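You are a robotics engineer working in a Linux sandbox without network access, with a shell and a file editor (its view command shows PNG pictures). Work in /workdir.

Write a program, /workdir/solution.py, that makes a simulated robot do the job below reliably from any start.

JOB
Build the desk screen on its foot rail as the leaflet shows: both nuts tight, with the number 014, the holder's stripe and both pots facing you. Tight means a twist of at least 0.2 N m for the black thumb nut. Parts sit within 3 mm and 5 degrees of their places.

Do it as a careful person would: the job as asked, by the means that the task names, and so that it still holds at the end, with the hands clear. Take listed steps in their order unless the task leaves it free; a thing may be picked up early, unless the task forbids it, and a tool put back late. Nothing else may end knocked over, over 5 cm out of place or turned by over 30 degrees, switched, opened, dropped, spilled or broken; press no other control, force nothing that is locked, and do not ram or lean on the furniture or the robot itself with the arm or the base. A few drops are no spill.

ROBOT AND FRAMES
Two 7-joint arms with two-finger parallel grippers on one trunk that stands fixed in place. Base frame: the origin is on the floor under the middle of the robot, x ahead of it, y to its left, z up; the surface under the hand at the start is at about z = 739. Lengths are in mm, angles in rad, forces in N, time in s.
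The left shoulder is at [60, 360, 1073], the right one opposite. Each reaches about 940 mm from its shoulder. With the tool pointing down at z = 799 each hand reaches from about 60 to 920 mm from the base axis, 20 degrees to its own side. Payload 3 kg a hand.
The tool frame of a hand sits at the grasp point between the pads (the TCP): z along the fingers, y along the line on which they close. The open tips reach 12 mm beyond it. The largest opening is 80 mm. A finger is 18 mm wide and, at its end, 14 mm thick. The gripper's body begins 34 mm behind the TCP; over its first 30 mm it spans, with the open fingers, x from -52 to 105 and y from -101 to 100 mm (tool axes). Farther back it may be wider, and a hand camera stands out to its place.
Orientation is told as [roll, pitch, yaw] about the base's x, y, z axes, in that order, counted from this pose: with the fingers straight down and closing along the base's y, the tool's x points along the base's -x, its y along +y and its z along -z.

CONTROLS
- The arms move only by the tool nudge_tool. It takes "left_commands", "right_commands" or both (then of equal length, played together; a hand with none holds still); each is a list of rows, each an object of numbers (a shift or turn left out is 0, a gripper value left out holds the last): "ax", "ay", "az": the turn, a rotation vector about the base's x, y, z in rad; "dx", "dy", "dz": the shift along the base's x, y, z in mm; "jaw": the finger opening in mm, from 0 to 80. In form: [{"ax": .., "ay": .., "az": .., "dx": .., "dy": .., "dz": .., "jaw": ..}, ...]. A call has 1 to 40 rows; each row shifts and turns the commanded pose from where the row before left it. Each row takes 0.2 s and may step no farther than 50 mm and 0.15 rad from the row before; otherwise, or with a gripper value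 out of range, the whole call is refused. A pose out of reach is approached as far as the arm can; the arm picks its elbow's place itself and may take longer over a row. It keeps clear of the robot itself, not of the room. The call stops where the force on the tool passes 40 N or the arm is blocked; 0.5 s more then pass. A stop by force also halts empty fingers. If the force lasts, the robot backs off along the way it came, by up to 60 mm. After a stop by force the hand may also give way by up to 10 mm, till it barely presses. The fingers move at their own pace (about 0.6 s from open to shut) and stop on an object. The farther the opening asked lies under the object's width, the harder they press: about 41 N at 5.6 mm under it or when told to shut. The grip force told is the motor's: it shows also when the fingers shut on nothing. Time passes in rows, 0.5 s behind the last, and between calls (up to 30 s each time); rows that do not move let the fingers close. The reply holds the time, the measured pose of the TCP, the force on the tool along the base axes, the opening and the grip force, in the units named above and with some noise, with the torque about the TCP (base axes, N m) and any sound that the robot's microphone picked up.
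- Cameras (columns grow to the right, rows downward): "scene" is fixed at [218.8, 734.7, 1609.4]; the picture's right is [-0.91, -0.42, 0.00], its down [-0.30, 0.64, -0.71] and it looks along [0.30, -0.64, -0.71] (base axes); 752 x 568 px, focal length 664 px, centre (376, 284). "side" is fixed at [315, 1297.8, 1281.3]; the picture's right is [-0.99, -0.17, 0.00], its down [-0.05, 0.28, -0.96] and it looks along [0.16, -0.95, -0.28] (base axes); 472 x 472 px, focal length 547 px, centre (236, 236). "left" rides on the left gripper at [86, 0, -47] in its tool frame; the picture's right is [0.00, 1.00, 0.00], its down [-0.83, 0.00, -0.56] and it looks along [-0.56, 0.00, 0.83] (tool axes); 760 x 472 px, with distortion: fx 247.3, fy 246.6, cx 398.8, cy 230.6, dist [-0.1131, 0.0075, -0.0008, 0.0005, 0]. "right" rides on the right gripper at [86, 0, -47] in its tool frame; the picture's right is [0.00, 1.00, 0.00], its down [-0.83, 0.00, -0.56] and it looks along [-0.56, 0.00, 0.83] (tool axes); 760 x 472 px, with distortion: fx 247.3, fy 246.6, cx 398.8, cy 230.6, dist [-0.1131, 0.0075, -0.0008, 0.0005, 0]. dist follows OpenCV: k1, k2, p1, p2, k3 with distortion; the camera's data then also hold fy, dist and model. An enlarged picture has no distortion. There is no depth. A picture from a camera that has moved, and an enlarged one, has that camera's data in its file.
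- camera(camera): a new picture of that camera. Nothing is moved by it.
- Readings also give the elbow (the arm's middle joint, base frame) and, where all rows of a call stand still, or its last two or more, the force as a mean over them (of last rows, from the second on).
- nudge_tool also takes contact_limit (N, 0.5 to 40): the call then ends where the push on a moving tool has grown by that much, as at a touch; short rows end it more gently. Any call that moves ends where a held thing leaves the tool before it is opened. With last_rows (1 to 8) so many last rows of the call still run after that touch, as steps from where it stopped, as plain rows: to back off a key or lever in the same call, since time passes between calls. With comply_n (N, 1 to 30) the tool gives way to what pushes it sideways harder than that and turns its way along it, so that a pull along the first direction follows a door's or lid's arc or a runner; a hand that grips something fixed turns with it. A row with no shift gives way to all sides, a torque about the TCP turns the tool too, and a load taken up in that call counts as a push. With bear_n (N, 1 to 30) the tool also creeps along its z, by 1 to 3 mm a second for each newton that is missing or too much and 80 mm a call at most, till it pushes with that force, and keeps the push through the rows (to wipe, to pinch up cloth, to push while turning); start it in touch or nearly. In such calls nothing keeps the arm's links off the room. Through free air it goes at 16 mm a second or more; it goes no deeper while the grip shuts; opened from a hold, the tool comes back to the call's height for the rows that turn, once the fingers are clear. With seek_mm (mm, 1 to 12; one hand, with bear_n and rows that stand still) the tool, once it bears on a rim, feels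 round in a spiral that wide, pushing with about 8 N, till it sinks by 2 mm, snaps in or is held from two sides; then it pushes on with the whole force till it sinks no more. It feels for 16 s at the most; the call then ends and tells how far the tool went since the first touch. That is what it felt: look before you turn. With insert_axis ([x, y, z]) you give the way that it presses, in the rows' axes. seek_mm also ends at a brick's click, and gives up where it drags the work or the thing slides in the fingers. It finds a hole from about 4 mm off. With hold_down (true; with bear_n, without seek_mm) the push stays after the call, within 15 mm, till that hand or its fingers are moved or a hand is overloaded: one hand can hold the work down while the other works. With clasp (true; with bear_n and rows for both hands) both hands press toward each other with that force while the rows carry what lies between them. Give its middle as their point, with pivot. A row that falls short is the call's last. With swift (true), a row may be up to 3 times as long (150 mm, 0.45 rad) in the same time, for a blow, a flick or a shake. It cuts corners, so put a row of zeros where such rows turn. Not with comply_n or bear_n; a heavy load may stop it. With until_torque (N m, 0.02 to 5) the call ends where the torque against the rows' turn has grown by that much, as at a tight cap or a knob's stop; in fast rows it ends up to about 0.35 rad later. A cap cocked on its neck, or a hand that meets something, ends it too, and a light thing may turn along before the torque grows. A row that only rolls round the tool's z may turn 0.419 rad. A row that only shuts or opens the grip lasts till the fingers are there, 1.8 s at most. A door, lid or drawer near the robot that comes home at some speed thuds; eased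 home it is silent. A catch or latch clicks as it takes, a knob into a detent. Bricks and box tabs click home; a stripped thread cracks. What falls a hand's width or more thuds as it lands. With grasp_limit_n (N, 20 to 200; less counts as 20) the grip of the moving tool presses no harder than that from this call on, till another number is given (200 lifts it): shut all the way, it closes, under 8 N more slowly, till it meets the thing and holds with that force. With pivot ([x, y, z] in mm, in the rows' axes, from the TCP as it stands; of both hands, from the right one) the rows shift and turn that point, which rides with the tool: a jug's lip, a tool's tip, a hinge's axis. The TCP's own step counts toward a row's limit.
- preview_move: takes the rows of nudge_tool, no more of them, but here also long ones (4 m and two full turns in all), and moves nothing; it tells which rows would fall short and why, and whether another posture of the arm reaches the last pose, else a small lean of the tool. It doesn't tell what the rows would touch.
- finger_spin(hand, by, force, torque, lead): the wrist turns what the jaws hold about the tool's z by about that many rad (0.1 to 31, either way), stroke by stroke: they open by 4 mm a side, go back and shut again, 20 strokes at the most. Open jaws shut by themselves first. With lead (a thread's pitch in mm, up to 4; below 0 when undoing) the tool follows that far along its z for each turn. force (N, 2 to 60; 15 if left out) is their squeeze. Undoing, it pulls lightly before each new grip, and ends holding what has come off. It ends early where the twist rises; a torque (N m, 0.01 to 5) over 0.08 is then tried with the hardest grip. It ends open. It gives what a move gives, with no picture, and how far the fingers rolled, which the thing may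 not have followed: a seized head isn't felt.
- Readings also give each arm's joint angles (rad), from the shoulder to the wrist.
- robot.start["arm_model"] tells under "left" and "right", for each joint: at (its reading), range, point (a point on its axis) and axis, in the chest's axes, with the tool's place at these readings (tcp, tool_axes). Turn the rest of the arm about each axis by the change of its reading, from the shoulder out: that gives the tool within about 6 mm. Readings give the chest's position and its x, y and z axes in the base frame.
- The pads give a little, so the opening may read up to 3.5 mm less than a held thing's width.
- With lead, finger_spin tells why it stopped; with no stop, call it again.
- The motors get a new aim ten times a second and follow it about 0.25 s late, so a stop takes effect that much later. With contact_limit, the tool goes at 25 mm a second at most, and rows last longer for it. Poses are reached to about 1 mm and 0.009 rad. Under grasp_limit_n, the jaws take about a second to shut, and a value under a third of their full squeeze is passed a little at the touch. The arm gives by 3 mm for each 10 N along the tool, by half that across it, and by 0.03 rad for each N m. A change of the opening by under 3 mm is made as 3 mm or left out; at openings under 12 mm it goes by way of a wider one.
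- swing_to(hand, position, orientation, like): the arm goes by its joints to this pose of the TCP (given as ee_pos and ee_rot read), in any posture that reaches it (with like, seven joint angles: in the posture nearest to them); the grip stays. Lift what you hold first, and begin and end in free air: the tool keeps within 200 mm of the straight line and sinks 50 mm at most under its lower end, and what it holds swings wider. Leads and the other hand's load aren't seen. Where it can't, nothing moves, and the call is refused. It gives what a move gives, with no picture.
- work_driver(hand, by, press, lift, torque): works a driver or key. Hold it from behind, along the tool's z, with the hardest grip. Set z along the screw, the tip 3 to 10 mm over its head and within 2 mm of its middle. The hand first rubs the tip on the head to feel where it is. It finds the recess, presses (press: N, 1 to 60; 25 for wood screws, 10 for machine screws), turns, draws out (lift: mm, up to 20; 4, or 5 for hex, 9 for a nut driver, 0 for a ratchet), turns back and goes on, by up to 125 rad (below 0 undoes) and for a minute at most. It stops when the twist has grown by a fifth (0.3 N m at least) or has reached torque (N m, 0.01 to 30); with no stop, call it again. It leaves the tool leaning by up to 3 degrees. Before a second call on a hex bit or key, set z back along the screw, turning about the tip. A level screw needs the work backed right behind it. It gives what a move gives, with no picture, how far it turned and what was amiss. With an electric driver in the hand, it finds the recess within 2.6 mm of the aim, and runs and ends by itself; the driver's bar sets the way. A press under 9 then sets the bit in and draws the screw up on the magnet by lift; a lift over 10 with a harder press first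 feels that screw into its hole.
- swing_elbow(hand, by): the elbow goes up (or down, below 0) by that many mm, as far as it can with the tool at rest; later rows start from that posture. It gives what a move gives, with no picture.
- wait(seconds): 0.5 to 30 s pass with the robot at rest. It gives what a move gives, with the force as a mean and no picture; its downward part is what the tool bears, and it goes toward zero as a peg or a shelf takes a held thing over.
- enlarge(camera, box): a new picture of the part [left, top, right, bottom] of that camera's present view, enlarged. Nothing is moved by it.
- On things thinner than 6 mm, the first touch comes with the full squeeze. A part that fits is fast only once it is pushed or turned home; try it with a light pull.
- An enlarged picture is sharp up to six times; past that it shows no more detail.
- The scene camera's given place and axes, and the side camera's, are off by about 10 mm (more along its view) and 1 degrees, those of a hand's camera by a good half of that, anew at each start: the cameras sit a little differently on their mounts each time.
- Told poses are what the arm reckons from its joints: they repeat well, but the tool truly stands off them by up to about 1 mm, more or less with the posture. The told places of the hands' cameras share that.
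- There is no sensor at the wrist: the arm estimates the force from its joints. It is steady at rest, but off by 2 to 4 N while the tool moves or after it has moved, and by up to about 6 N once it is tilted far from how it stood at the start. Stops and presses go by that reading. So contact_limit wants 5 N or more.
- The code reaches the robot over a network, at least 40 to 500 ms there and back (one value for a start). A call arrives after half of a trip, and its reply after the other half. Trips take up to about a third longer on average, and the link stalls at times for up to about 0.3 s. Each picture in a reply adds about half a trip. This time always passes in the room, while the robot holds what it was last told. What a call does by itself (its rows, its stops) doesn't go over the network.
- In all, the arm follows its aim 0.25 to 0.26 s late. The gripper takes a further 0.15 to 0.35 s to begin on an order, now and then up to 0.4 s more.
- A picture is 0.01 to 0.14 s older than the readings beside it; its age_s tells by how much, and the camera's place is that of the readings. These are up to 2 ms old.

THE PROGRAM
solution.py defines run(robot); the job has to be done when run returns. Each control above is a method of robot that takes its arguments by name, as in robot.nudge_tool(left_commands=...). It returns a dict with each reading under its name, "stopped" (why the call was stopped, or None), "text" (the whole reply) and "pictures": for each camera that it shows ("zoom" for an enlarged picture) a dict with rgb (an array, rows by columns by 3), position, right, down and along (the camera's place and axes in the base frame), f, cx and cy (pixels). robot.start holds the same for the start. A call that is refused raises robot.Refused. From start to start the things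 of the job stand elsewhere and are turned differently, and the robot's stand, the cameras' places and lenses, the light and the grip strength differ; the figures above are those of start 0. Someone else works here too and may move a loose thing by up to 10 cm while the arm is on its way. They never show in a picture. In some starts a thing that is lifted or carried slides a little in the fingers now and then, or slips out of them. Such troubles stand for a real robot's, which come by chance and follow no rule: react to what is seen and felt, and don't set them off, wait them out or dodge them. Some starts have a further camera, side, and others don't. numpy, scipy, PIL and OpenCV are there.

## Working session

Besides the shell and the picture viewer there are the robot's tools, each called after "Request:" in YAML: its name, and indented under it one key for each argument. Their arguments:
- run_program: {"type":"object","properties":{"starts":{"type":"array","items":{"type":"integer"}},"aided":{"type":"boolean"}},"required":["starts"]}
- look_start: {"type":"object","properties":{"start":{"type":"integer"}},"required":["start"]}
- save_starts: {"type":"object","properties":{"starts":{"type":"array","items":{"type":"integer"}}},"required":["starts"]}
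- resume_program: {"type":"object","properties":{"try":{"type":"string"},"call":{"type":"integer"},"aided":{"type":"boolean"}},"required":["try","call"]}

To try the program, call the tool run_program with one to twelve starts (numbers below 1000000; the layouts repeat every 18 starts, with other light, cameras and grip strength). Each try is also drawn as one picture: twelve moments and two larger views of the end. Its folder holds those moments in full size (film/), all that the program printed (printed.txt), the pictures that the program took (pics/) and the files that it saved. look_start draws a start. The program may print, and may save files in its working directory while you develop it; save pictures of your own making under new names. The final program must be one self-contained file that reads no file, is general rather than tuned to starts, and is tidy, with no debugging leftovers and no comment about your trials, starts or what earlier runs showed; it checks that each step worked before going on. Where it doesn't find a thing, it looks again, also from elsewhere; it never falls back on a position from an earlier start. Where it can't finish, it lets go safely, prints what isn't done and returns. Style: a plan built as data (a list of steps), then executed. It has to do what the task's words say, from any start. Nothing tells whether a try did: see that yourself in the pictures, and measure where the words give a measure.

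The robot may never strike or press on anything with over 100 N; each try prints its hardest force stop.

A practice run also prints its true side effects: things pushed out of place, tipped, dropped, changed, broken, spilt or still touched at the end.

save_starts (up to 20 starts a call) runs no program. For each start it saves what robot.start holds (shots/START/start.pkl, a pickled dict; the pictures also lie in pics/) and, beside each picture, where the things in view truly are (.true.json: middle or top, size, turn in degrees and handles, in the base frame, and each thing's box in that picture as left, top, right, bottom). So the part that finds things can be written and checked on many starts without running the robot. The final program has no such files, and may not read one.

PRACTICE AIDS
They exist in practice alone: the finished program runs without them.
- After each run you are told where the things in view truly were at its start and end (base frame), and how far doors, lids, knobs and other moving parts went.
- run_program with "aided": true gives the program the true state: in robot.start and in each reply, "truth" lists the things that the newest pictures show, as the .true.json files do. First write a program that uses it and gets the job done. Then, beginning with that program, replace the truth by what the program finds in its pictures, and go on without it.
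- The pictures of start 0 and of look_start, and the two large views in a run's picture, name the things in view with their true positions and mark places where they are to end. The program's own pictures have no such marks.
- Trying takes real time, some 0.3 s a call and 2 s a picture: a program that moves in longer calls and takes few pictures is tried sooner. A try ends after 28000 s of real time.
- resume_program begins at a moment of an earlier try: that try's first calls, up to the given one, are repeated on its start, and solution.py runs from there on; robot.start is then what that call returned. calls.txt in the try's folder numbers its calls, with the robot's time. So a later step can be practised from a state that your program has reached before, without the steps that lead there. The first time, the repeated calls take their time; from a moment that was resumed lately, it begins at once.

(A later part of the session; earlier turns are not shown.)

Request:
run_program:
  starts: [36,37,38,39,41,46,47,48,49,50,51,52]
  aided: true

```text
start 36: the program ran to its end; ended at 2340 s after 1220 calls; force stops 0; side effects: none; picture: runs/030_start36/film.png
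truly, at the start (base frame, mm): grooved post middle [614.0, -480.0, 871.0], turned 180.0 degrees; grooved post middle [644.0, -410.0, 871.0], turned 63.0 degrees; cloth panel middle [607.0, 304.0, 798.0], turned 0.0 degrees; cloth panel middle [607.0, 229.0, 798.0], turned 0.0 degrees; pocket rail middle [448.0, -55.0, 755.0], turned -101.0 degrees; green pen cup middle [424.0, -415.0, 779.0], turned 70.0 degrees; orange clip caddy middle [717.0, -234.0, 759.0], turned -57.0 degrees; top rail middle [394.0, -66.0, 747.0], turned -101.0 degrees; blue number holder middle [487.0, -142.0, 752.0], turned -76.0 degrees; figure zero tile middle [349.0, 71.0, 771.0], turned -104.0 degrees; figure one tile middle [334.0, 9.0, 771.0], turned -104.0 degrees; figure four tile middle [366.0, 138.0, 771.0], turned -104.0 degrees; black thumb nut middle [456.0, -264.0, 748.0], turned -9.0 degrees; black thumb nut middle [606.0, -591.0, 748.0], turned 126.0 degrees; tile stand middle [349.0, 71.0, 747.0], turned -104.0 degrees; panel stand middle [607.0, 267.0, 756.0], turned -90.0 degrees
truly, at the end (base frame, mm): grooved post middle [612.0, 97.0, 888.0], turned -105.0 degrees; grooved post middle [520.0, -328.0, 888.0], turned 75.0 degrees; cloth panel middle [566.0, -115.0, 807.0], turned -102.0 degrees; cloth panel middle [566.0, -115.0, 939.0], turned -102.0 degrees; pocket rail middle [560.0, -113.0, 873.0], turned -102.0 degrees; green pen cup middle [509.0, -211.0, 843.0], turned -102.0 degrees; orange clip caddy middle [552.0, -3.0, 863.0], turned -102.0 degrees; top rail middle [566.0, -114.0, 998.0], turned -102.0 degrees; blue number holder middle [566.0, -113.0, 1008.0], turned -102.0 degrees; figure zero tile middle [575.0, -72.0, 1037.0], turned -102.0 degrees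; figure one tile middle [567.0, -112.0, 1037.0], turned -102.0 degrees; figure four tile middle [557.0, -154.0, 1037.0], turned -102.0 degrees; black thumb nut middle [520.0, -328.0, 1014.0], turned 173.0 degrees; black thumb nut middle [612.0, 97.0, 1014.0], turned 126.0 degrees
right post: the caddy isn't under the hand
lower panel: the holder has slipped out of the fingers
The desk screen is built.

start 37: the program ran to its end; ended at 2302 s after 1147 calls; force stops 0; side effects: none; picture: runs/030_start37/film.png
truly, at the start (base frame, mm): grooved post middle [591.0, -45.0, 868.0], turned -119.0 degrees; grooved post middle [750.0, -389.0, 881.0], turned 3.0 degrees; cloth panel middle [687.0, 422.0, 799.0], turned 3.0 degrees; cloth panel middle [690.0, 351.0, 799.0], turned 3.0 degrees; pocket rail middle [540.0, 20.0, 758.0], turned -100.0 degrees; green pen cup middle [354.0, -418.0, 781.0], turned -63.0 degrees; orange clip caddy middle [522.0, -466.0, 762.0], turned 128.0 degrees; top rail middle [491.0, 59.0, 750.0], turned -96.0 degrees; blue number holder middle [598.0, 58.0, 756.0], turned -94.0 degrees; figure zero tile middle [431.0, 194.0, 773.0], turned -104.0 degrees; figure one tile middle [417.0, 135.0, 773.0], turned -104.0 degrees; figure four tile middle [447.0, 258.0, 773.0], turned -104.0 degrees; black thumb nut middle [483.0, -224.0, 751.0], turned 74.0 degrees; black thumb nut middle [360.0, -253.0, 751.0], turned 64.0 degrees; tile stand middle [431.0, 194.0, 750.0], turned -104.0 degrees; holder rest middle [402.0, -69.0, 751.0], turned -100.0 degrees
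truly, at the end (base frame, mm): grooved post middle [693.0, 205.0, 885.0], turned -101.0 degrees; grooved post middle [624.0, -205.0, 885.0], turned 78.0 degrees; cloth panel middle [659.0, 0.0, 807.0], turned -99.0 degrees; cloth panel middle [658.0, 0.0, 934.0], turned -99.0 degrees; pocket rail middle [653.0, 1.0, 871.0], turned -99.0 degrees; green pen cup middle [608.0, -94.0, 842.0], turned -99.0 degrees; orange clip caddy middle [640.0, 107.0, 861.0], turned -99.0 degrees; top rail middle [659.0, -2.0, 990.0], turned -99.0 degrees; blue number holder middle [660.0, -2.0, 1000.0], turned -99.0 degrees; figure zero tile middle [667.0, 37.0, 1028.0], turned -99.0 degrees; figure one tile middle [660.0, -2.0, 1028.0], turned -99.0 degrees; figure four tile middle [653.0, -43.0, 1028.0], turned -100.0 degrees; black thumb nut middle [693.0, 205.0, 1005.0], turned -80.0 degrees; black thumb nut middle [624.0, -205.0, 1005.0], turned -69.0 degrees
pocket rail: the pocket rail has slipped out of the fingers
holder: the holder has slipped out of the fingers
The desk screen is built.

start 38: the program ran to its end; ended at 2434 s after 1206 calls; force stops 0; side effects: none; picture: runs/030_start38/film.png
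truly, at the start (base frame, mm): grooved post middle [568.0, -117.0, 854.0], turned -146.0 degrees; grooved post middle [614.0, -224.0, 751.0], turned -66.0 degrees; cloth panel middle [513.0, 416.0, 791.0], turned 28.0 degrees; cloth panel middle [544.0, 359.0, 791.0], turned 28.0 degrees; pocket rail middle [498.0, 16.0, 753.0], turned -80.0 degrees; green pen cup middle [708.0, -36.0, 774.0], turned 167.0 degrees; orange clip caddy middle [622.0, -397.0, 757.0], turned 65.0 degrees; top rail middle [442.0, 24.0, 746.0], turned -81.0 degrees; blue number holder middle [555.0, 72.0, 751.0], turned -96.0 degrees; figure zero tile middle [351.0, 146.0, 767.0], turned -72.0 degrees; figure one tile middle [368.0, 93.0, 767.0], turned -72.0 degrees; figure four tile middle [333.0, 203.0, 767.0], turned -72.0 degrees; black thumb nut middle [499.0, -259.0, 747.0], turned -103.0 degrees; black thumb nut middle [507.0, -366.0, 747.0], turned -88.0 degrees; panel stand middle [528.0, 387.0, 754.0], turned -62.0 degrees; tile stand middle [351.0, 146.0, 747.0], turned -72.0 degrees
truly, at the end (base frame, mm): grooved post middle [582.0, 224.0, 869.0], turned -82.0 degrees; grooved post middle [651.0, -149.0, 869.0], turned 97.0 degrees; cloth panel middle [617.0, 37.0, 798.0], turned -79.0 degrees; cloth panel middle [616.0, 37.0, 914.0], turned -79.0 degrees; pocket rail middle [611.0, 37.0, 856.0], turned -79.0 degrees; green pen cup middle [603.0, -59.0, 830.0], turned -79.0 degrees; orange clip caddy middle [567.0, 123.0, 847.0], turned -79.0 degrees; top rail middle [617.0, 37.0, 965.0], turned -79.0 degrees; blue number holder middle [617.0, 38.0, 974.0], turned -80.0 degrees; figure zero tile middle [610.0, 75.0, 999.0], turned -80.0 degrees; figure one tile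 middle [617.0, 39.0, 999.0], turned -80.0 degrees; figure four tile middle [624.0, 2.0, 999.0], turned -80.0 degrees; black thumb nut middle [582.0, 224.0, 979.0], turned -129.0 degrees; black thumb nut middle [651.0, -149.0, 979.0], turned 58.0 degrees
holder: the right arm stopped: fell short
caddy: the right arm stopped: stopped in row 7 (right hand): the held thing left the tool; the commanded pose is now the measured one
caddy: the caddy has slipped out of the fingers
The desk screen is built.

start 39: the program ran to its end; ended at 3121 s after 1469 calls; force stops 0; side effects: none; picture: runs/030_start39/film.png
truly, at the start (base frame, mm): grooved post middle [668.0, -6.0, 778.0], turned 10.0 degrees; grooved post middle [744.0, 40.0, 869.0], turned 127.0 degrees; cloth panel middle [534.0, 555.0, 795.0], turned 24.0 degrees; cloth panel middle [564.0, 486.0, 795.0], turned 24.0 degrees; pocket rail middle [564.0, 150.0, 752.0], turned -78.0 degrees; green pen cup middle [608.0, -213.0, 776.0], turned 27.0 degrees; orange clip caddy middle [494.0, -161.0, 756.0], turned 75.0 degrees; top rail middle [493.0, 148.0, 743.0], turned -80.0 degrees; blue number holder middle [637.0, 13.0, 749.0], turned 115.0 degrees; figure zero tile middle [414.0, 233.0, 768.0], turned -81.0 degrees; figure one tile middle [424.0, 169.0, 768.0], turned -81.0 degrees; figure four tile middle [403.0, 302.0, 768.0], turned -81.0 degrees; black thumb nut middle [614.0, -331.0, 744.0], turned 167.0 degrees; black thumb nut middle [641.0, -132.0, 744.0], turned -31.0 degrees; panel stand middle [549.0, 521.0, 753.0], turned -66.0 degrees; tile stand middle [414.0, 233.0, 744.0], turned -81.0 degrees
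truly, at the end (base frame, mm): grooved post middle [713.0, -60.0, 886.0], turned -83.0 degrees; grooved post middle [637.0, 375.0, 886.0], turned 97.0 degrees; cloth panel middle [675.0, 157.0, 804.0], turned -80.0 degrees; cloth panel middle [675.0, 158.0, 939.0], turned -80.0 degrees; pocket rail middle [669.0, 157.0, 871.0], turned -80.0 degrees; green pen cup middle [658.0, 45.0, 841.0], turned -80.0 degrees; orange clip caddy middle [619.0, 258.0, 861.0], turned -80.0 degrees; top rail middle [676.0, 157.0, 998.0], turned -80.0 degrees; blue number holder middle [676.0, 157.0, 1009.0], turned -80.0 degrees; figure zero tile middle [669.0, 198.0, 1038.0], turned -80.0 degrees; figure one tile middle [676.0, 158.0, 1038.0], turned -80.0 degrees; figure four tile middle [684.0, 114.0, 1038.0], turned -80.0 degrees; black thumb nut middle [637.0, 375.0, 1015.0], turned -129.0 degrees; black thumb nut middle [713.0, -60.0, 1015.0], turned -35.0 degrees
lower panel: the fingers have missed the tile 1
caddy: the right arm stopped: stopped (right hand): the held thing left the tool; the commanded pose is now the measured one
caddy: the caddy has slipped out of the fingers
caddy: the caddy has slipped out of the fingers
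caddy: the left arm stopped: stopped in row 7 (left hand): the force on the tool changed by as much as was asked; the commanded pose now lies on the row's line, as far along as the tool got
The desk screen is built.

start 41: the program ran to its end; ended at 2085 s after 1078 calls; force stops 0; side effects: none; picture: runs/030_start41/film.png
truly, at the start (base frame, mm): grooved post middle [744.0, 19.0, 874.0], turned -26.0 degrees; grooved post middle [480.0, -280.0, 874.0], turned -91.0 degrees; cloth panel middle [526.0, 590.0, 801.0], turned 8.0 degrees; cloth panel middle [537.0, 516.0, 801.0], turned 8.0 degrees; pocket rail middle [467.0, 179.0, 758.0], turned -88.0 degrees; green pen cup middle [547.0, -31.0, 782.0], turned 13.0 degrees; orange clip caddy middle [674.0, -318.0, 762.0], turned -124.0 degrees; top rail middle [407.0, 161.0, 749.0], turned -87.0 degrees; blue number holder middle [608.0, 113.0, 761.0], turned -20.0 degrees; figure zero tile middle [326.0, 260.0, 774.0], turned -84.0 degrees; figure one tile middle [332.0, 197.0, 774.0], turned -84.0 degrees; figure four tile middle [319.0, 329.0, 774.0], turned -84.0 degrees; black thumb nut middle [502.0, -166.0, 750.0], turned 180.0 degrees; black thumb nut middle [377.0, -301.0, 750.0], turned -152.0 degrees; post board middle [688.0, -66.0, 758.0], turned -100.0 degrees; tile stand middle [326.0, 260.0, 750.0], turned -84.0 degrees
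truly, at the end (base frame, mm): grooved post middle [575.0, 363.0, 891.0], turned -89.0 degrees; grooved post middle [601.0, -72.0, 891.0], turned -89.0 degrees; cloth panel middle [588.0, 146.0, 942.0], turned -86.0 degrees; cloth panel middle [588.0, 146.0, 809.0], turned -86.0 degrees; pocket rail middle [582.0, 146.0, 876.0], turned -86.0 degrees; green pen cup middle [559.0, 38.0, 846.0], turned -86.0 degrees; orange clip caddy middle [544.0, 250.0, 866.0], turned -86.0 degrees; top rail middle [588.0, 146.0, 1001.0], turned -87.0 degrees; blue number holder middle [589.0, 147.0, 1011.0], turned -86.0 degrees; figure zero tile middle [586.0, 189.0, 1040.0], turned -87.0 degrees; figure one tile middle [588.0, 148.0, 1040.0], turned -87.0 degrees; figure four tile middle [592.0, 105.0, 1040.0], turned -86.0 degrees; black thumb nut middle [601.0, -72.0, 1017.0], turned 86.0 degrees; black thumb nut middle [575.0, 363.0, 1017.0], turned 107.0 degrees
top rail: the top rail has slipped out of the fingers
The desk screen is built.

start 46: the program ran to its end; ended at 2245 s after 1269 calls; force stops 0; side effects: none; picture: runs/030_start46/film.png
truly, at the start (base frame, mm): grooved post middle [516.0, -326.0, 867.0], turned -53.0 degrees; grooved post middle [644.0, -564.0, 757.0], turned -1.0 degrees; cloth panel middle [640.0, 466.0, 799.0], turned -13.0 degrees; cloth panel middle [625.0, 399.0, 799.0], turned -13.0 degrees; pocket rail middle [747.0, 33.0, 760.0], turned -76.0 degrees; green pen cup middle [557.0, -247.0, 782.0], turned 119.0 degrees; orange clip caddy middle [902.0, -117.0, 764.0], turned 69.0 degrees; top rail middle [551.0, 75.0, 752.0], turned -101.0 degrees; blue number holder middle [440.0, -190.0, 763.0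], turned 96.0 degrees; figure zero tile middle [451.0, 132.0, 774.0], turned -87.0 degrees; figure one tile middle [454.0, 73.0, 774.0], turned -87.0 degrees; figure four tile middle [449.0, 196.0, 774.0], turned -87.0 degrees; black thumb nut middle [747.0, -217.0, 753.0], turned 77.0 degrees; black thumb nut middle [517.0, -405.0, 753.0], turned 38.0 degrees; tile stand middle [451.0, 132.0, 752.0], turned -87.0 degrees; panel stand middle [632.0, 433.0, 761.0], turned -103.0 degrees
truly, at the end (base frame, mm): grooved post middle [670.0, 239.0, 882.0], turned -95.0 degrees; grooved post middle [656.0, -162.0, 882.0], turned 86.0 degrees; cloth panel middle [662.0, 38.0, 930.0], turned -92.0 degrees; cloth panel middle [663.0, 38.0, 807.0], turned -92.0 degrees; pocket rail middle [657.0, 38.0, 869.0], turned -92.0 degrees; green pen cup middle [626.0, -59.0, 841.0], turned -92.0 degrees; orange clip caddy middle [631.0, 138.0, 859.0], turned -92.0 degrees; top rail middle [663.0, 38.0, 984.0], turned -92.0 degrees; blue number holder middle [664.0, 38.0, 993.0], turned -92.0 degrees; figure zero tile middle [665.0, 78.0, 1020.0], turned -92.0 degrees; figure one tile middle [664.0, 39.0, 1020.0], turned -92.0 degrees; figure four tile middle [662.0, -2.0, 1020.0], turned -92.0 degrees; black thumb nut middle [670.0, 239.0, 999.0], turned -30.0 degrees; black thumb nut middle [656.0, -162.0, 999.0], turned -12.0 degrees
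left nut: the nut isn't under the hand
tile 1: the tile 1 has slipped out of the fingers
cup: the right arm stopped: stopped (right hand): the held thing left the tool; the commanded pose is now the measured one
cup: the cup has slipped out of the fingers
The desk screen is built.

start 47: the program ran to its end; ended at 2359 s after 1251 calls; force stops 0; side effects: none; picture: runs/030_start47/film.png
truly, at the start (base frame, mm): grooved post middle [764.0, -197.0, 866.0], turned 0.0 degrees; grooved post middle [525.0, -430.0, 866.0], turned 53.0 degrees; cloth panel middle [688.0, 333.0, 797.0], turned -14.0 degrees; cloth panel middle [671.0, 265.0, 797.0], turned -14.0 degrees; pocket rail middle [621.0, -26.0, 756.0], turned -96.0 degrees; green pen cup middle [869.0, -136.0, 779.0], turned 46.0 degrees; orange clip caddy middle [444.0, -376.0, 760.0], turned -20.0 degrees; top rail middle [517.0, -51.0, 748.0], turned -92.0 degrees; blue number holder middle [399.0, -179.0, 753.0], turned -97.0 degrees; figure zero tile middle [452.0, 58.0, 772.0], turned -99.0 degrees; figure one tile middle [442.0, -2.0, 772.0], turned -99.0 degrees; figure four tile middle [462.0, 123.0, 772.0], turned -99.0 degrees; black thumb nut middle [617.0, -288.0, 749.0], turned 37.0 degrees; black thumb nut middle [551.0, -348.0, 749.0], turned -86.0 degrees; tile stand middle [452.0, 58.0, 749.0], turned -99.0 degrees; holder rest middle [446.0, -131.0, 749.0], turned -94.0 degrees
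truly, at the end (base frame, mm): grooved post middle [680.0, -245.0, 883.0], turned 84.0 degrees; grooved post middle [710.0, 167.0, 883.0], turned 83.0 degrees; cloth panel middle [695.0, -39.0, 805.0], turned -94.0 degrees; cloth panel middle [695.0, -39.0, 932.0], turned -94.0 degrees; pocket rail middle [690.0, -38.0, 868.0], turned -94.0 degrees; green pen cup middle [654.0, -137.0, 840.0], turned -94.0 degrees; orange clip caddy middle [667.0, 65.0, 859.0], turned -94.0 degrees; top rail middle [696.0, -39.0, 987.0], turned -94.0 degrees; blue number holder middle [696.0, -39.0, 997.0], turned -94.0 degrees; figure zero tile middle [700.0, 0.0, 1025.0], turned -94.0 degrees; figure one tile middle [697.0, -38.0, 1025.0], turned -94.0 degrees; figure four tile middle [694.0, -79.0, 1025.0], turned -94.0 degrees; black thumb nut middle [680.0, -245.0, 1002.0], turned -19.0 degrees; black thumb nut middle [710.0, 167.0, 1002.0], turned -76.0 degrees
tile 0: the tile 0 has slipped out of the fingers
tile 0: the tile 0 has slipped out of the fingers
The desk screen is built.

start 48: the program ran to its end; ended at 1994 s after 946 calls; force stops 0; side effects: none; picture: runs/030_start48/film.png
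truly, at the start (base frame, mm): grooved post middle [585.0, -218.0, 864.0], turned 109.0 degrees; grooved post middle [671.0, -431.0, 864.0], turned -164.0 degrees; cloth panel middle [564.0, 461.0, 800.0], turned 12.0 degrees; cloth panel middle [578.0, 397.0, 800.0], turned 12.0 degrees; pocket rail middle [546.0, 57.0, 763.0], turned 89.0 degrees; green pen cup middle [617.0, -42.0, 784.0], turned -91.0 degrees; orange clip caddy middle [420.0, -289.0, 766.0], turned 88.0 degrees; top rail middle [486.0, 8.0, 755.0], turned -93.0 degrees; blue number holder middle [384.0, -104.0, 761.0], turned 87.0 degrees; figure zero tile middle [417.0, 121.0, 777.0], turned -81.0 degrees; figure one tile middle [425.0, 65.0, 777.0], turned -81.0 degrees; figure four tile middle [407.0, 181.0, 777.0], turned -81.0 degrees; black thumb nut middle [495.0, -386.0, 756.0], turned 45.0 degrees; black thumb nut middle [692.0, -102.0, 756.0], turned -108.0 degrees; tile stand middle [417.0, 121.0, 756.0], turned -81.0 degrees; panel stand middle [571.0, 429.0, 764.0], turned -78.0 degrees
truly, at the end (base frame, mm): grooved post middle [664.0, 218.0, 879.0], turned 87.0 degrees; grooved post middle [662.0, -164.0, 879.0], turned -93.0 degrees; cloth panel middle [663.0, 27.0, 924.0], turned -90.0 degrees; cloth panel middle [663.0, 27.0, 808.0], turned -90.0 degrees; pocket rail middle [658.0, 27.0, 866.0], turned -90.0 degrees; green pen cup middle [631.0, -65.0, 840.0], turned -90.0 degrees; orange clip caddy middle [630.0, 121.0, 857.0], turned -90.0 degrees; top rail middle [663.0, 27.0, 976.0], turned -90.0 degrees; blue number holder middle [664.0, 27.0, 985.0], turned -90.0 degrees; figure zero tile middle [664.0, 64.0, 1010.0], turned -89.0 degrees; figure one tile middle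 [664.0, 27.0, 1010.0], turned -90.0 degrees; figure four tile middle [664.0, -11.0, 1010.0], turned -90.0 degrees; black thumb nut middle [662.0, -164.0, 990.0], turned -108.0 degrees; black thumb nut middle [664.0, 218.0, 990.0], turned 84.0 degrees
The desk screen is built.

start 49: the program ran to its end; ended at 2076 s after 1043 calls; force stops 0; side effects: none; picture: runs/030_start49/film.png
truly, at the start (base frame, mm): grooved post middle [343.0, -213.0, 870.0], turned 173.0 degrees; grooved post middle [666.0, -37.0, 870.0], turned 0.0 degrees; cloth panel middle [461.0, 529.0, 799.0], turned 10.0 degrees; cloth panel middle [473.0, 458.0, 799.0], turned 10.0 degrees; pocket rail middle [425.0, 77.0, 758.0], turned -81.0 degrees; green pen cup middle [491.0, -193.0, 781.0], turned -15.0 degrees; orange clip caddy middle [550.0, -388.0, 762.0], turned -95.0 degrees; top rail middle [679.0, 142.0, 749.0], turned -81.0 degrees; blue number holder middle [335.0, -64.0, 759.0], turned -91.0 degrees; figure zero tile middle [289.0, 266.0, 773.0], turned -92.0 degrees; figure one tile middle [288.0, 204.0, 773.0], turned -92.0 degrees; figure four tile middle [291.0, 333.0, 773.0], turned -92.0 degrees; black thumb nut middle [623.0, 95.0, 750.0], turned 90.0 degrees; black thumb nut middle [512.0, -283.0, 750.0], turned 30.0 degrees; post board middle [640.0, -225.0, 758.0], turned -84.0 degrees; tile stand middle [289.0, 266.0, 750.0], turned -92.0 degrees
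truly, at the end (base frame, mm): grooved post middle [579.0, -82.0, 886.0], turned -86.0 degrees; grooved post middle [533.0, 337.0, 886.0], turned -87.0 degrees; cloth panel middle [556.0, 127.0, 807.0], turned -84.0 degrees; cloth panel middle [556.0, 128.0, 936.0], turned -84.0 degrees; pocket rail middle [550.0, 127.0, 872.0], turned -84.0 degrees; green pen cup middle [533.0, 22.0, 843.0], turned -84.0 degrees; orange clip caddy middle [508.0, 226.0, 862.0], turned -84.0 degrees; top rail middle [555.0, 127.0, 993.0], turned 96.0 degrees; blue number holder middle [556.0, 128.0, 1003.0], turned -84.0 degrees; figure zero tile middle [551.0, 169.0, 1031.0], turned -83.0 degrees; figure one tile middle [556.0, 129.0, 1031.0], turned -83.0 degrees; figure four tile middle [561.0, 87.0, 1031.0], turned -84.0 degrees; black thumb nut middle [533.0, 337.0, 1008.0], turned 160.0 degrees; black thumb nut middle [579.0, -82.0, 1008.0], turned 51.0 degrees
upper panel: the top rail has slipped out of the fingers
The desk screen is built.

start 50: the program ran to its end; ended at 2135 s after 1072 calls; force stops 0; side effects: none; picture: runs/030_start50/film.png
truly, at the start (base frame, mm): grooved post middle [784.0, -135.0, 861.0], turned -171.0 degrees; grooved post middle [655.0, -337.0, 861.0], turned 36.0 degrees; cloth panel middle [431.0, 480.0, 791.0], turned 22.0 degrees; cloth panel middle [459.0, 414.0, 791.0], turned 22.0 degrees; pocket rail middle [516.0, 66.0, 750.0], turned -74.0 degrees; green pen cup middle [735.0, 135.0, 773.0], turned 8.0 degrees; orange clip caddy middle [481.0, -289.0, 754.0], turned 142.0 degrees; top rail middle [454.0, -1.0, 742.0], turned -79.0 degrees; blue number holder middle [414.0, -121.0, 754.0], turned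 -81.0 degrees; figure zero tile middle [363.0, 130.0, 765.0], turned -77.0 degrees; figure one tile middle [377.0, 70.0, 765.0], turned -77.0 degrees; figure four tile middle [348.0, 194.0, 765.0], turned -77.0 degrees; black thumb nut middle [639.0, -414.0, 743.0], turned -153.0 degrees; black thumb nut middle [579.0, -316.0, 743.0], turned -127.0 degrees; tile stand middle [363.0, 130.0, 742.0], turned -77.0 degrees; post board middle [719.0, -251.0, 750.0], turned -77.0 degrees
truly, at the end (base frame, mm): grooved post middle [640.0, -114.0, 877.0], turned -79.0 degrees; grooved post middle [544.0, 292.0, 877.0], turned 100.0 degrees; cloth panel middle [592.0, 89.0, 927.0], turned -77.0 degrees; cloth panel middle [592.0, 89.0, 800.0], turned -77.0 degrees; pocket rail middle [586.0, 88.0, 863.0], turned -77.0 degrees; green pen cup middle [587.0, -211.0, 773.0], turned -69.0 degrees; orange clip caddy middle [481.0, -289.0, 754.0], turned 142.0 degrees; top rail middle [593.0, 90.0, 983.0], turned -77.0 degrees; blue number holder middle [593.0, 89.0, 993.0], turned -77.0 degrees; figure zero tile middle [584.0, 129.0, 1021.0], turned -77.0 degrees; figure one tile middle [593.0, 90.0, 1021.0], turned -77.0 degrees; figure four tile middle [516.0, 185.0, 738.0], turned -100.0 degrees; black thumb nut middle [544.0, 292.0, 999.0], turned -75.0 degrees; black thumb nut middle [640.0, -114.0, 999.0], turned -37.0 degrees
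tile 4: the tile 4 has slipped out of the fingers
tile 4: there is no way to move the tile 4
tile 4: there is no way to move the tile 4
tile 4: there is no way to move the tile 4
tile 4: there is no way to move the tile 4
tile 4: there is no way to move the tile 4
tile 4: there is no way to move the tile 4
tile 4: there is no way to move the tile 4
tile 4: there is no way to move the tile 4
Not done: tile 4, caddy, cup

start 51: the program ran to its end; ended at 1552 s after 806 calls; force stops 0; side effects: none; picture: runs/030_start51/film.png
truly, at the start (base frame, mm): grooved post middle [684.0, -271.0, 868.0], turned -3.0 degrees; grooved post middle [722.0, -364.0, 868.0], turned 87.0 degrees; cloth panel middle [522.0, 513.0, 797.0], turned 19.0 degrees; cloth panel middle [545.0, 444.0, 797.0], turned 19.0 degrees; pocket rail middle [483.0, 109.0, 755.0], turned -85.0 degrees; green pen cup middle [531.0, -190.0, 779.0], turned -49.0 degrees; orange clip caddy middle [714.0, -143.0, 759.0], turned -168.0 degrees; top rail middle [434.0, 37.0, 747.0], turned -85.0 degrees; blue number holder middle [366.0, -146.0, 756.0], turned -111.0 degrees; figure zero tile middle [363.0, 163.0, 771.0], turned -80.0 degrees; figure one tile middle [374.0, 102.0, 771.0], turned -80.0 degrees; figure four tile middle [352.0, 230.0, 771.0], turned -80.0 degrees; black thumb nut middle [440.0, -261.0, 748.0], turned 78.0 degrees; black thumb nut middle [551.0, -68.0, 748.0], turned 25.0 degrees; post board middle [633.0, -314.0, 755.0], turned -82.0 degrees; panel stand middle [533.0, 478.0, 756.0], turned -71.0 degrees
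truly, at the end (base frame, mm): grooved post middle [619.0, -120.0, 885.0], turned 94.0 degrees; grooved post middle [583.0, 305.0, 885.0], turned 94.0 degrees; cloth panel middle [522.0, 513.0, 797.0], turned 19.0 degrees; cloth panel middle [601.0, 93.0, 806.0], turned -85.0 degrees; pocket rail middle [740.0, -417.0, 751.0], turned -3.0 degrees; green pen cup middle [531.0, -190.0, 779.0], turned -49.0 degrees; orange clip caddy middle [486.0, -449.0, 759.0], turned 50.0 degrees; top rail middle [434.0, 37.0, 747.0], turned -85.0 degrees; blue number holder middle [366.0, -146.0, 756.0], turned -111.0 degrees; figure zero tile middle [363.0, 163.0, 771.0], turned -80.0 degrees; figure one tile middle [374.0, 102.0, 771.0], turned -80.0 degrees; figure four tile middle [352.0, 230.0, 771.0], turned -80.0 degrees; black thumb nut middle [440.0, -261.0, 748.0], turned 78.0 degrees; black thumb nut middle [551.0, -68.0, 748.0], turned 25.0 degrees
pocket rail: the pocket rail has slipped out of the fingers
pocket rail: the pocket rail isn't where it was
Not done: pocket rail, upper panel, top rail, left nut, right nut, holder, tile 0, tile 1, tile 4, caddy, cup

start 52: the program ran to its end; ended at 856 s after 424 calls; force stops 0; side effects: none; picture: runs/030_start52/film.png
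truly, at the start (base frame, mm): grooved post middle [914.0, -351.0, 755.0], turned -45.0 degrees; grooved post middle [646.0, -374.0, 854.0], turned -9.0 degrees; cloth panel middle [477.0, 503.0, 791.0], turned 13.0 degrees; cloth panel middle [491.0, 440.0, 791.0], turned 13.0 degrees; pocket rail middle [595.0, 193.0, 754.0], turned -69.0 degrees; green pen cup middle [548.0, -264.0, 774.0], turned 61.0 degrees; orange clip caddy middle [680.0, -278.0, 757.0], turned -100.0 degrees; top rail middle [511.0, 49.0, 746.0], turned -76.0 degrees; blue number holder middle [476.0, -106.0, 757.0], turned -71.0 degrees; figure zero tile middle [423.0, 106.0, 768.0], turned -66.0 degrees; figure one tile middle [446.0, 55.0, 768.0], turned -66.0 degrees; figure four tile middle [399.0, 161.0, 768.0], turned -66.0 degrees; black thumb nut middle [846.0, 37.0, 747.0], turned -163.0 degrees; black thumb nut middle [826.0, -382.0, 747.0], turned -74.0 degrees; holder rest middle [476.0, -106.0, 747.0], turned -71.0 degrees; panel stand middle [484.0, 471.0, 755.0], turned -77.0 degrees
truly, at the end (base frame, mm): grooved post middle [979.0, -287.0, 755.0], turned -46.0 degrees; grooved post middle [634.0, 292.0, 869.0], turned 105.0 degrees; cloth panel middle [477.0, 503.0, 791.0], turned 13.0 degrees; cloth panel middle [491.0, 440.0, 791.0], turned 13.0 degrees; pocket rail middle [595.0, 193.0, 754.0], turned -69.0 degrees; green pen cup middle [548.0, -264.0, 774.0], turned 61.0 degrees; orange clip caddy middle [680.0, -278.0, 757.0], turned -100.0 degrees; top rail middle [511.0, 49.0, 746.0], turned -76.0 degrees; blue number holder middle [476.0, -106.0, 757.0], turned -71.0 degrees; figure zero tile middle [423.0, 106.0, 768.0], turned -66.0 degrees; figure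 one tile middle [446.0, 55.0, 768.0], turned -66.0 degrees; figure four tile middle [399.0, 161.0, 768.0], turned -66.0 degrees; black thumb nut middle [480.0, 306.0, 747.0], turned -121.0 degrees; black thumb nut middle [826.0, -382.0, 747.0], turned -74.0 degrees
right post: the post isn't where it was
right post: there is no way to move the post
right post: there is no way to move the post
right post: there is no way to move the post
right post: there is no way to move the post
right post: there is no way to move the post
right post: there is no way to move the post
right post: there is no way to move the post
right post: there is no way to move the post
Not done: right post, lower panel, pocket rail, upper panel, top rail, left nut, right nut, holder, tile 0, tile 1, tile 4, caddy, cup
```

```bash
cd /workdir; dev/lg 030_start51 "CARRY pocket" 45 "bring\|swing\|search\|MOVE\|touch" 150; grep -c "CORNERED" runs/030*/log.txt | tr '\n' ' '; grep -h "REPLAN" runs/030*/log.txt | head
```

```text
[296 c163] CARRY pocket rail: pocket rail from [489. 109. 755.] right w12.4 tilt 0>0 at [0. 0. 23.] cost 8.6 to [778. -428.] up [0. 0. 1.]
[325 c177] picked w 12.5 F [0.4 0.3 -1.2] o012
[341 c183] right  9 touch F [-0.7 0.1 1.5] M [-150. 210. 30.] w 12.5 
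[370 c201] study panel merit 0.75 [-0.2 -0.2 -0.2 -0. 0. -0.5] low 8.3 err(-0.1 -0.2 -0.2|-1 0) o013
[370 c201] CARRY lower panel: panel from [545. 444. 797.] left w12.5 tilt 0>0 at [0. 0. 83.] cost 3.3 SEAT
[388 c210] picked w 12.5 F [-0.1 1.8 1.3] o014
[411 c226] sight off 1.4 err(-0.6 0.7 0.1|-0 0) shifts [-0.7 -0.4 0.4] [-0.1 0.7 0.1] [-0.1 -0.5 0.6] o015
[423 c235] hangs_back 0.4 o016
[436 c238] slide_in True [-0.1 -0. 1.1 -2.8 -3.4 2.9]
[463 c253] study pocket rail merit 0.48 [0.2 -0.2 0. -0. 0. 0.7] low 0.0 err(0.7 0.6 -0.3|-0 0) o017
[463 c253] CARRY pocket rail: pocket rail from [778. -428. 755.] right w12.4 tilt 0>0 at [0. 0. 23.] cost 3.6 SEAT
[480 c263] picked w 12.5 F [-0.8 0.6 -0.7] o018
[481 c264] right  4 (right hand): the held thing left the tool; the commanded pose is now the F [0.5 0.7 0.9] M [-110. 30. 40.] w 0.0 
[481 c264] PRINT pocket rail: the pocket rail has slipped out of the fingers
[521 c293] survey o019 size 1.036 table 739.2 [True, True] tol:53[434 37] pol:43[776 -407] nut:66[440 -261] nut:65[551 -68] cup:50[528 -192] cay:39[48
[557 c302] study pocket rail merit 0.36 [0.4 -0. 0.4 -0. -1.2 0. ] low 0.0 err(0.1 0.1 0.1|-0 -0) o020
[557 c302] DRAG pocket rail [776. -407. 745.]
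[574 c308] right  9 touch F [-0.8 0.6 1.2] M [-150. -320. 140.] w 1.8 
[578 c310] dragged by [-29. 8. 0.]
[592 c320] study pocket rail merit 0.39 [0.9 -0. -0.6 -0. 0.7 0. ] low 0.0 err(0.0 0.3 0.1|-0 0) o021
[592 c320] DRAG pocket rail [748. -400. 745.]
[608 c326] right  9 touch F [-1.3 0.5 1.3] M [-70. -400. 20.] w 2.0 
[612 c328] dragged by [-8. -29. 0.]
[626 c337] study pocket rail merit 0.46 [0.9 -0. 1.1 -0. 24.6 0. ] low 0.0 err(-0.0 0.5 0.1|0 0) o022
[626 c337] DRAG pocket rail [741. -428. 745.]
[642 c343] right  9 touch F [-0.4 1.6 1.6] M [-110. 0. 100.] w 2.0 
[646 c345] dragged by [-8. -29. 0.]
[660 c356] study pocket rail merit 0.43 [0.7 0. 2. -0. -46.9 -0. ] low 0.0 err(-0.2 0.5 0.1|-0 0) o023
[660 c356] DRAG pocket rail [734. -454. 745.]
[678 c362] right  9 touch F [0.4 -1.2 1.4] M [110. 50. 40.] w 2.8 
[682 c364] dragged by [8. 29. 0.]
[695 c373] study pocket rail merit 0.40 [-1.3 0. -0.6 0. 63.7 -0. ] low 0.0 err(0.4 0.8 0.1|0 -0) o024
[695 c373] DRAG pocket rail [740. -426. 745.]
[713 c379] right  10 touch F [-0.3 0.6 0.9] M [-60. -10. -90.] w 2.0 
[717 c381] dragged by [-8. -29. 0.]
[730 c390] study pocket rail merit 0.43 [3.1 -0. -0.3 -0. 57. 0. ] low 0.0 err(0.8 -0.3 0.1|-0 -0) o025
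[730 c390] DRAG pocket rail [736. -455. 745.]
[746 c396] right  8 touch F [-0.5 0.3 1.3] M [-70. -80. -120.] w 2.9 
[750 c398] dragged by [0. 30. 0.]
[763 c407] study pocket rail merit 0.24 [1.4 0. 1. 0. 16.2 -0. ] low 0.0 ERR(0.2 3.7 0.1|5 -0) o026
[763 c407] PRINT pocket rail: the pocket rail isn't where it was
[799 c433] survey o027 size 1.036 table 739.2 [True, True] tol:59[434 37] pol:40[737 -427] nut:64[551 -68] nut:59[440 -261] cup:49[528 -192] cay:44[48
[839 c444] study pocket rail merit 0.45 [-0.4 -0. 0.2 0. -1.9 -0. ] low 0.0 err(0.1 0.9 0.1|0 0) o028
[839 c444] DRAG pocket rail [737. -427. 745.]
[856 c451] right  9 touch F [-1.9 0.4 1.8] M [-20. -210. 130.] w 2.0 
runs/030_start36/log.txt:0 runs/030_start37/log.txt:0 runs/030_start38/log.txt:0 runs/030_start39/log.txt:0 runs/030_start41/log.txt:0 runs/030_start46/log.txt:0 runs/030_start47/log.txt:0 runs/030_start48/log.txt:0 runs/030_start49/log.txt:0 runs/030_start50/log.txt:0 runs/030_start51/log.txt:0 runs/030_start52/log.txt:0 [ 264 c147]   REPLAN left [ 27.3   1.6 -17.1  27.1  -0.8  -1.3   3.7] [ 26.9   1.6 -15.4  26.9   4.9  -1.3  -1. ]
[ 180 c111]   REPLAN left [ 28.1   2.2 -17.4  28.   11.1  -1.9  -4.1] [ 24.8   0.2 -13.7  26.8  15.3  -3.6  -8.9]
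```

```bash
cd /workdir; cat dev/src/25_parts.py dev/src/26_steps.py dev/src/27_grips.py
```

```text
# ---------------------------------------------------------------- the parts, in mm at the usual size
# A part's x runs along the screen to the robot's right, its y away from the robot, its z up from its underside.

RAIL_TOP, SPIGOT_X, SPIGOT_TOP = 15.6, 205.5, 56.0
POST_TOP, STUD_TOP, PANEL_TOP, POCKET_RAIL_TOP, TOP_RAIL_TOP = 222.3, 248.0, 95.2, 30.0, 14.0
POCKET_X, POCKET_TOP, PEG_X, PEG_LENGTH, HOLDER_TOP, SLOT_FLOOR = 100.2, 22.1, 40.0, 11.0, 16.0, 3.5
TILES = {"tile 0": (-40.1, 17.8), "tile 1": (-1.1, 12.8), "tile 4": (40.0, 19.8)}  # the slot's x, half the width
POTS = {"caddy": (-POCKET_X, 38.0, ORANGE), "cup": (POCKET_X, 75.0, GREEN)}
HOOK = 24.0  # how far a pot's hook reaches down from its rim
FIGURES = {"tile 0": [(-8.2, 23, -8.2, 41), (8.2, 23, 8.2, 41), (-3.5, 18.1, 3.5, 18.1), (-3.5, 45.8, 3.5, 45.8)],
           "tile 1": [(2.2, 15.5, 2.2, 44), (-7, 39.8, 0, 45.3)],
           "tile 4": [(5.7, 15.6, 5.7, 42), (-9, 24.7, 14, 24.7), (-9.5, 27.8, 3, 43)]}  # strokes: x, z to x, z
MARKED = ("holder", *TILES)  # only a mark tells their front from their back
SIDES = (-1, 1)
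STANDS = ("post board", "tile stand", "holder rest")
LONG = ("panel", "top rail", "pocket rail", "post")
FACES = (Z, Y, -Y, -Z, X, -X)
ON_PEGS = unit([(0, k * PEG_LENGTH, 8.9) for k in SIDES])  # what is up when the holder leans on its pegs and an edge
RESTS = {"post": (Z, X, Y), "panel": (Z, Y), "pocket rail": (Z, -Z, -Y, Y), "top rail": (Z, Y), "nut": (Z, -Z, Y),
         "holder": (*FACES, *ON_PEGS), "cup": (Z, -Z, X, -X, Y, unit((0, -51, 8))), "caddy": (*FACES, unit((0, -14, 8))),
         "post board": (Z,), "tile stand": (Z,), "holder rest": (Z, Y)}  # what can be up, if not any of the faces


def ring(x, z, radius):
    angles = np.linspace(0, 2 * np.pi, 12, endpoint=False)
    return np.c_[x + radius * np.cos(angles), radius * np.sin(angles), np.full(12, z)]


def shape_of(kind, size):
    """The shape of a kind of part, for a kit of that relative size."""
    def pot(top, colour):
        return dict(blocks=[((-28, -21.8, 0), (28, 21.8, top), (1, 1, 4.7), colour),
                            ((-10, 21.8, top - 4), (10, 30, top), 0, colour),
                            ((-9.7, 26.8, top - HOOK), (9.7, 29.8, top - 4), 0.6, colour)],
                    cuts=[((-25.3, -19.3, 3), (25.3, 19.3, top))])

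    def stroke(x0, z0, x1, z1):
        a, b = np.array([(x0, -3 / size, z0), (x1, -3 / size, z1)])
        side = 1.9 * unit(np.cross(b - a, Y))
        return np.array([a - side, b - side, b + side, a + side]), -Y, GREY

    stripe = np.array([(-55.3, -11.9, 4.2), (55.3, -11.9, 4.2), (55.3, -11.9, 9.7), (-55.3, -11.9, 9.7)])
    plans = {
        "foot rail": dict(blocks=[((-223.6, -16.1, 0), (223.6, 16.1, RAIL_TOP), 1.6, GREY)]
                          + [((k * SPIGOT_X - 5.85, -5.85, RAIL_TOP), (k * SPIGOT_X + 5.85, 5.85, SPIGOT_TOP), 1.5, BLACK)
                             for k in SIDES]
                          + [((k * 223.6, -11.9, 0), (k * 245.5, 11.9, 2.5), 0, GREY) for k in SIDES]),
        "post": dict(blocks=[((-16, -12, 0), (16, 12, POST_TOP), 1, GREY)],
                     cuts=[((k * 9.1, -6.4, 0), (k * 16, 6.4, POST_TOP)) for k in SIDES],
                     rods=[(0, 0, POST_TOP, STUD_TOP, 2.8, GREY)], perch=12),
        "stud": dict(rods=[(0, 0, POST_TOP + TOP_RAIL_TOP, STUD_TOP, 2.8, GREY)]),
        "panel": dict(blocks=[((-195.6, -6.05, 0), (195.6, 6.05, PANEL_TOP), 1, WOOD)], perch=8),
        "pocket rail": dict(blocks=[((-195.6, -6, 0), (195.6, 6, POCKET_RAIL_TOP), 1.1, GREY)]
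                            + [((k * POCKET_X - 13.4, -17.1, 1), (k * POCKET_X + 13.4, -6, POCKET_TOP), 0.5, BLACK)
                               for k in SIDES],
                            cuts=[((k * POCKET_X - 10.4, -14, 4), (k * POCKET_X + 10.4, -9, POCKET_TOP)) for k in SIDES]),
        "top rail": dict(blocks=[((-223.5, -13.1, 0), (223.5, 13.1, TOP_RAIL_TOP), 0, GREY)],
                         marks=[(ring(k * x, TOP_RAIL_TOP, r), Z, BLACK) for k in SIDES
                                for x, r in ((SPIGOT_X, 3.9), (PEG_X, 4.3))]),
        "nut": dict(rods=[(0, 0, 3.5, 16, 13.5, BLACK), (0, 0, 0, 3.5, 7, BLACK)], marks=[(ring(0, 16, 3.35), Z, BLACK)]),
        "holder": dict(blocks=[((-65.8, -11.9, 0), (65.8, 11.9, HOLDER_TOP), 1.3, BLUE)],
                       cuts=[((x - half - 0.55, -3.5 / size, SLOT_FLOOR), (x + half + 0.55, 3.5 / size, HOLDER_TOP))
                             for x, half in TILES.values()],
                       rods=[(k * PEG_X, 0, -PEG_LENGTH, 0, 3.0, BLUE) for k in SIDES], marks=[(stripe, -Y, GREY)], perch=5),
        **{name: dict(blocks=[((-half, -3 / size, 0), (half, 3 / size, 52), 0.7, BLUE)], perch=4,
                      marks=[stroke(*ends) for ends in FIGURES[name]])
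           for name, (_, half) in TILES.items()},
        **{name: pot(top, colour) for name, (_, top, colour) in POTS.items()},
        "post board": dict(blocks=[((-70, -35, 0), (70, 35, 12), 1, WOOD)]
                           + [((k * 35 - 5.5, -5.5, 12), (k * 35 + 5.5, 5.5, 30), 1, WOOD) for k in SIDES]),
        "tile stand": dict(blocks=[((-95, -18, 0), (95, 18, 15), 1, WOOD)]),
        "holder rest": dict(blocks=[((-70, -20, 0), (70, 20, 16), 1, WOOD)]),
    }
    return Shape(size, **plans[kind])


@dataclass(eq=False)
class Part:
    kind: str
    shape: Shape
    pose: np.ndarray = None
    merit: float = 0.0   # how well the last survey bore it out
    fixed: bool = False  # built into the screen

    @property
    def boxes(self):
        return self.shape.boxes.at(self.pose)

    @property
    def opaque(self):
        return self.shape.opaque.at(self.pose)

    @property
    def middle(self):
        return apply(self.pose, self.shape.middle)


def lowest(shape, T):
    return shape.boxes.at(T).corners()[..., 2].min()


def resting(shape, up, yaw, place, level):
    """The pose of a shape that lies on a level surface, with that axis up and its middle over the place."""
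    T = pose((*place[:2], 0), turn(yaw * Z) @ frame(up, np.roll(up, -1)).T) @ pose(-shape.middle)
    return shifted(T, (level - lowest(shape, T)) * Z)


def tippy(shape, T):
    """Whether a shape that stands like that is easily tipped over."""
    corners = shape.boxes.corners().reshape(-1, 3)
    heights = corners @ T[2, :3]
    return np.ptp(heights) > 3 * np.sort(np.ptp(corners[heights < heights.min() + 1], axis=0))[1]


def levelled(shape, T, most):
    """The pose with its most upright axis set upright, if that moves no part of the shape by more than most."""
    axis = T[:3, np.abs(T[2, :3]).argmax()]
    level = twisted(T, apply(T, shape.middle), np.cross(axis * np.sign(axis[2]), Z))
    corners = shape.hull.corners()[0]
    return level if np.abs(apply(level, corners) - apply(T, corners)).max() < most else None


def on_table(shape, T, table, most=2.5):
    """The pose set flat on the table, if it nearly is so."""
    level = levelled(shape, T, most)
    if level is not None and abs(lowest(shape, level) - table) < most:
        return shifted(level, (table - lowest(shape, level)) * Z)


def leeway_about(T, axis, across, along, about, tip):
    """Leeway in a pose's own axes, from that across, along and about an axis of the base frame, and tipping it."""
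    share = (axis @ T[:3, :3]) ** 2
    return np.r_[share / along ** 2 + (1 - share) / across ** 2, share / about ** 2 + (1 - share) / tip ** 2] ** -0.5
# ---------------------------------------------------------------- the plan: the leaflet's steps in their order

@dataclass(frozen=True)
class Step:
    name: str
    kind: str     # the part that goes in
    place: tuple  # where it ends, from the middle of the foot rail's underside
    seat: str     # the part that takes it
    depth: float  # how far it slides down into or onto that part
    joints: tuple = ((0, 0, 0),)  # its points that meet the seat first
    ahead: float = 0.0  # how far in front of its place it comes down, till the joints nearly meet


def both_ends(x):
    return (-x, 0, 0), (x, 0, 0)


DECK = RAIL_TOP + POST_TOP + TOP_RAIL_TOP
PLAN = [
    Step("left post", "post", (-SPIGOT_X, 0, RAIL_TOP), "foot rail", SPIGOT_TOP - RAIL_TOP),
    Step("right post", "post", (SPIGOT_X, 0, RAIL_TOP), "foot rail", SPIGOT_TOP - RAIL_TOP),
    Step("lower panel", "panel", (0, 0, RAIL_TOP), "post", POST_TOP, both_ends(195)),
    Step("pocket rail", "pocket rail", (0, 0, RAIL_TOP + PANEL_TOP), "post", POST_TOP - PANEL_TOP, both_ends(195)),
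    Step("upper panel", "panel", (0, 0, RAIL_TOP + PANEL_TOP + POCKET_RAIL_TOP), "post",
         POST_TOP - PANEL_TOP - POCKET_RAIL_TOP, both_ends(195)),
    Step("top rail", "top rail", (0, 0, RAIL_TOP + POST_TOP), "post", STUD_TOP - POST_TOP, both_ends(SPIGOT_X)),
    Step("left nut", "nut", (-SPIGOT_X, 0, DECK), "top rail", STUD_TOP - POST_TOP - TOP_RAIL_TOP),
    Step("right nut", "nut", (SPIGOT_X, 0, DECK), "top rail", STUD_TOP - POST_TOP - TOP_RAIL_TOP),
    Step("holder", "holder", (0, 0, DECK), "top rail", PEG_LENGTH, ((0, 0, -PEG_LENGTH),)),
    *[Step(kind, kind, (x, 0, DECK + SLOT_FLOOR), "holder", HOLDER_TOP - SLOT_FLOOR) for kind, (x, _) in TILES.items()],
    *[Step(kind, kind, (x, -39.7, RAIL_TOP + PANEL_TOP + POCKET_TOP + 4 - top), "pocket rail", HOOK - 4,
           ((0, 28.3, top - HOOK),), ahead=9) for kind, (x, top, _) in POTS.items()],
]
LAST_STEP = {step.kind: step for step in PLAN}
# ---------------------------------------------------------------- the gripper and its grips

DOWN = np.diag([-1.0, 1.0, -1.0])  # the tool's axes at zero roll, pitch and yaw
OPEN = 80.0
FINGERS = 6  # how many of the hand's boxes are the fingers'


def pointing(yaw, pitch=0.0):
    return turn(yaw * Z) @ turn(pitch * Y) @ DOWN


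def hand_boxes(opening):
    """The gripper in its tool frame: the fingers, then its body, its plug, its camera and its flange."""
    fingers = [((-half, k * (opening / 2 + inner), z0), (half, k * (opening / 2 + outer), z1)) for k in SIDES
               for half, inner, outer, z0, z1 in ((9, 0, 14.5, -6, 12), (9.5, 6, 20.5, -14, -6), (10.5, 11, 26, -34, -14))]
    return Boxes.spanning(fingers + [((-31, -102, -100), (31, 102, -34)), ((-53, -17, -80), (-31, 17, -34)),
                                     ((31, -18, -85), (108, 18, -36)), ((-48, -90, -160), (48, 90, -100))])


def hands_at(tools, openings, swept=0.0):
    """The gripper's boxes at many poses and openings, drawn out backward by swept."""
    shut = hand_boxes(0)
    boxes = Boxes(shut.middle - swept / 2 * Z, shut.axes, shut.half + swept / 2 * Z).at(tools)
    spread = np.multiply.outer(np.broadcast_to(openings, len(tools)) / 2, np.sign(shut.middle[:, 1]))
    boxes.middle += (spread[..., None] * tools[:, None, :3, 1]).reshape(-1, 3)
    return boxes


def pinches(kind, size):
    """Where the pads can take a kind of part: (closing axis, width, the points between the pads, cost, the
    number of directions round that axis from which the hand may come)."""
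    if kind == "post":
        spots = [z * Z for z in (214, 217, 195, 150, 110, 60, 15)]
        return [(Y, 24, spots, 0, 16), (X, 32, spots[2:], 0.6, 16)]
    if kind == "nut":
        turns = [turn(k * np.pi / 18 * Z) for k in range(18)]
        return ([(x, 27, [12 * Z], 0, 16) for x, _, _ in turns[::3]] + [(Z, 16, [8 * Z], 1, 16)]
                + [(x, 27, [5 * Z], 1, 16) for x, _, _ in turns[::6]]
                + [(x, 27, [z * Z + k * 3 * y for z in (12, 18) for k in SIDES], 1.5, 1) for x, y, _ in turns])
    if kind in TILES:
        spots = [z * Z for z in (40, 26, 12)]
        return [(Y, 6 / size, spots, 0, 16), (X, 2 * TILES[kind][1], spots, 1, 16), (Z, 52, spots[1:2], 1, 16)]
    if kind in POTS:
        z = POTS[kind][1] - 10
        return [(X, 56, [(0, -9, z)], 0, 64), (X, 56, [(0, 0, z), (0, 9, z)], 0, 32), (Y, 52, [(0, 4, z)], 0.6, 16),
                (Y, 2.7, [(0, -20.55, z)], 1.5, 16), (X, 2.7, [(k * 26.65, 0, z) for k in SIDES], 1.5, 16),
                (X, 56, [10 * Z, (z + 10) / 2 * Z], 0.6, 16)]
    width, height, z, places = {"panel": (12.1, PANEL_TOP, 77, (45, 90, 160)), "holder": (23.8, HOLDER_TOP, 8, (22, 56)),
                                "pocket rail": (12, POCKET_RAIL_TOP, 19, (35, 68, 150)),
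                                "top rail": (26.2, TOP_RAIL_TOP, 7, (45, 90, 160))}[kind]
    spots = [(x, 0, z) for x in (0, *places, *-np.array(places))]
    core = [(x, 0, height / 2) for x, _, _ in spots]
    return ([(Y, width, spots, 0, 16)] + [(Z, height, core, 0.3, 16)] * (height < 60)
            + [(np.cross(up, X), 25.6, core, 2, 16) for up in ON_PEGS if kind == "holder"])


class Grips:
    """The ways to hold a part: the tool's poses in its frame, the widths between the pads and what each costs."""

    PAD, PAD_AHEAD = 9.0, 3.0  # half a pad's side, and how far its middle lies beyond the TCP

    def __init__(self, kind, shape, size):
        rows, half = [], shape.boxes.half[0]
        deepest = half - np.clip(0.4 * half, 1.2, 3.5) * (1, 1, kind != "nut")
        for axis, width, spots, cost, count in pinches(kind, size):
            angles = np.linspace(-np.pi, np.pi, count, endpoint=False)
            for spot, angle, side in itertools.product(size * np.array(spots), angles, SIDES):
                way = turn(angle * axis) @ (X if axis[2] else Z)
                toward = np.sign(way) * (np.abs(way) > 0.6) * (axis == 0)
                tip = (spot - shape.middle) * toward + self.PAD * (abs(np.cos(angle)) + abs(np.sin(angle)))
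                spot = spot - toward * np.maximum(tip - deepest, 0)
                rows.append((pose(spot - self.PAD_AHEAD * way, frame(way, side * axis)), size * width, cost))
        tools, widths, costs = map(np.array, zip(*rows))
        pad = np.mgrid[-8:9:2, 0:1, -8:9:2].reshape(3, -1).T + self.PAD_AHEAD * Z
        borne = np.min([[shape.filled(apply(tool, pad + k * (width / 2 - 0.8) * Y)).mean() for k in SIDES]
                        for tool, width in zip(tools, widths)], axis=1)
        keep = (borne > (0.05 if kind in TILES else 0.15)) & [self._clears(shape, tool, width) for tool, width in zip(tools, widths)]
        self.tools, self.widths, self.costs = tools[keep], widths[keep], (costs + 1.5 * (1 - borne) ** 2)[keep]

    @staticmethod
    def _clears(shape, tool, width):
        hand = hand_boxes(width + 2)
        fingers = hand.middle[:FINGERS, None] + hand.half[:FINGERS, None] * np.mgrid[-1:1:5j, -1:1:3j, -1:1:5j].reshape(3, -1).T
        return not shape.filled(apply(tool, fingers.reshape(-1, 3))).any() and hand[FINGERS:].at(tool).gaps(shape.boxes).min() > 2


def like_poses(kind, T):
    """The poses in which a part looks and fits as it does in that one."""
    count = 12 if kind == "nut" else 2 if kind in ("post", "panel", "top rail") else 1
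    return np.array([T @ pose(R=turn(2 * np.pi * k / count * Z)) for k in range(count)])
```

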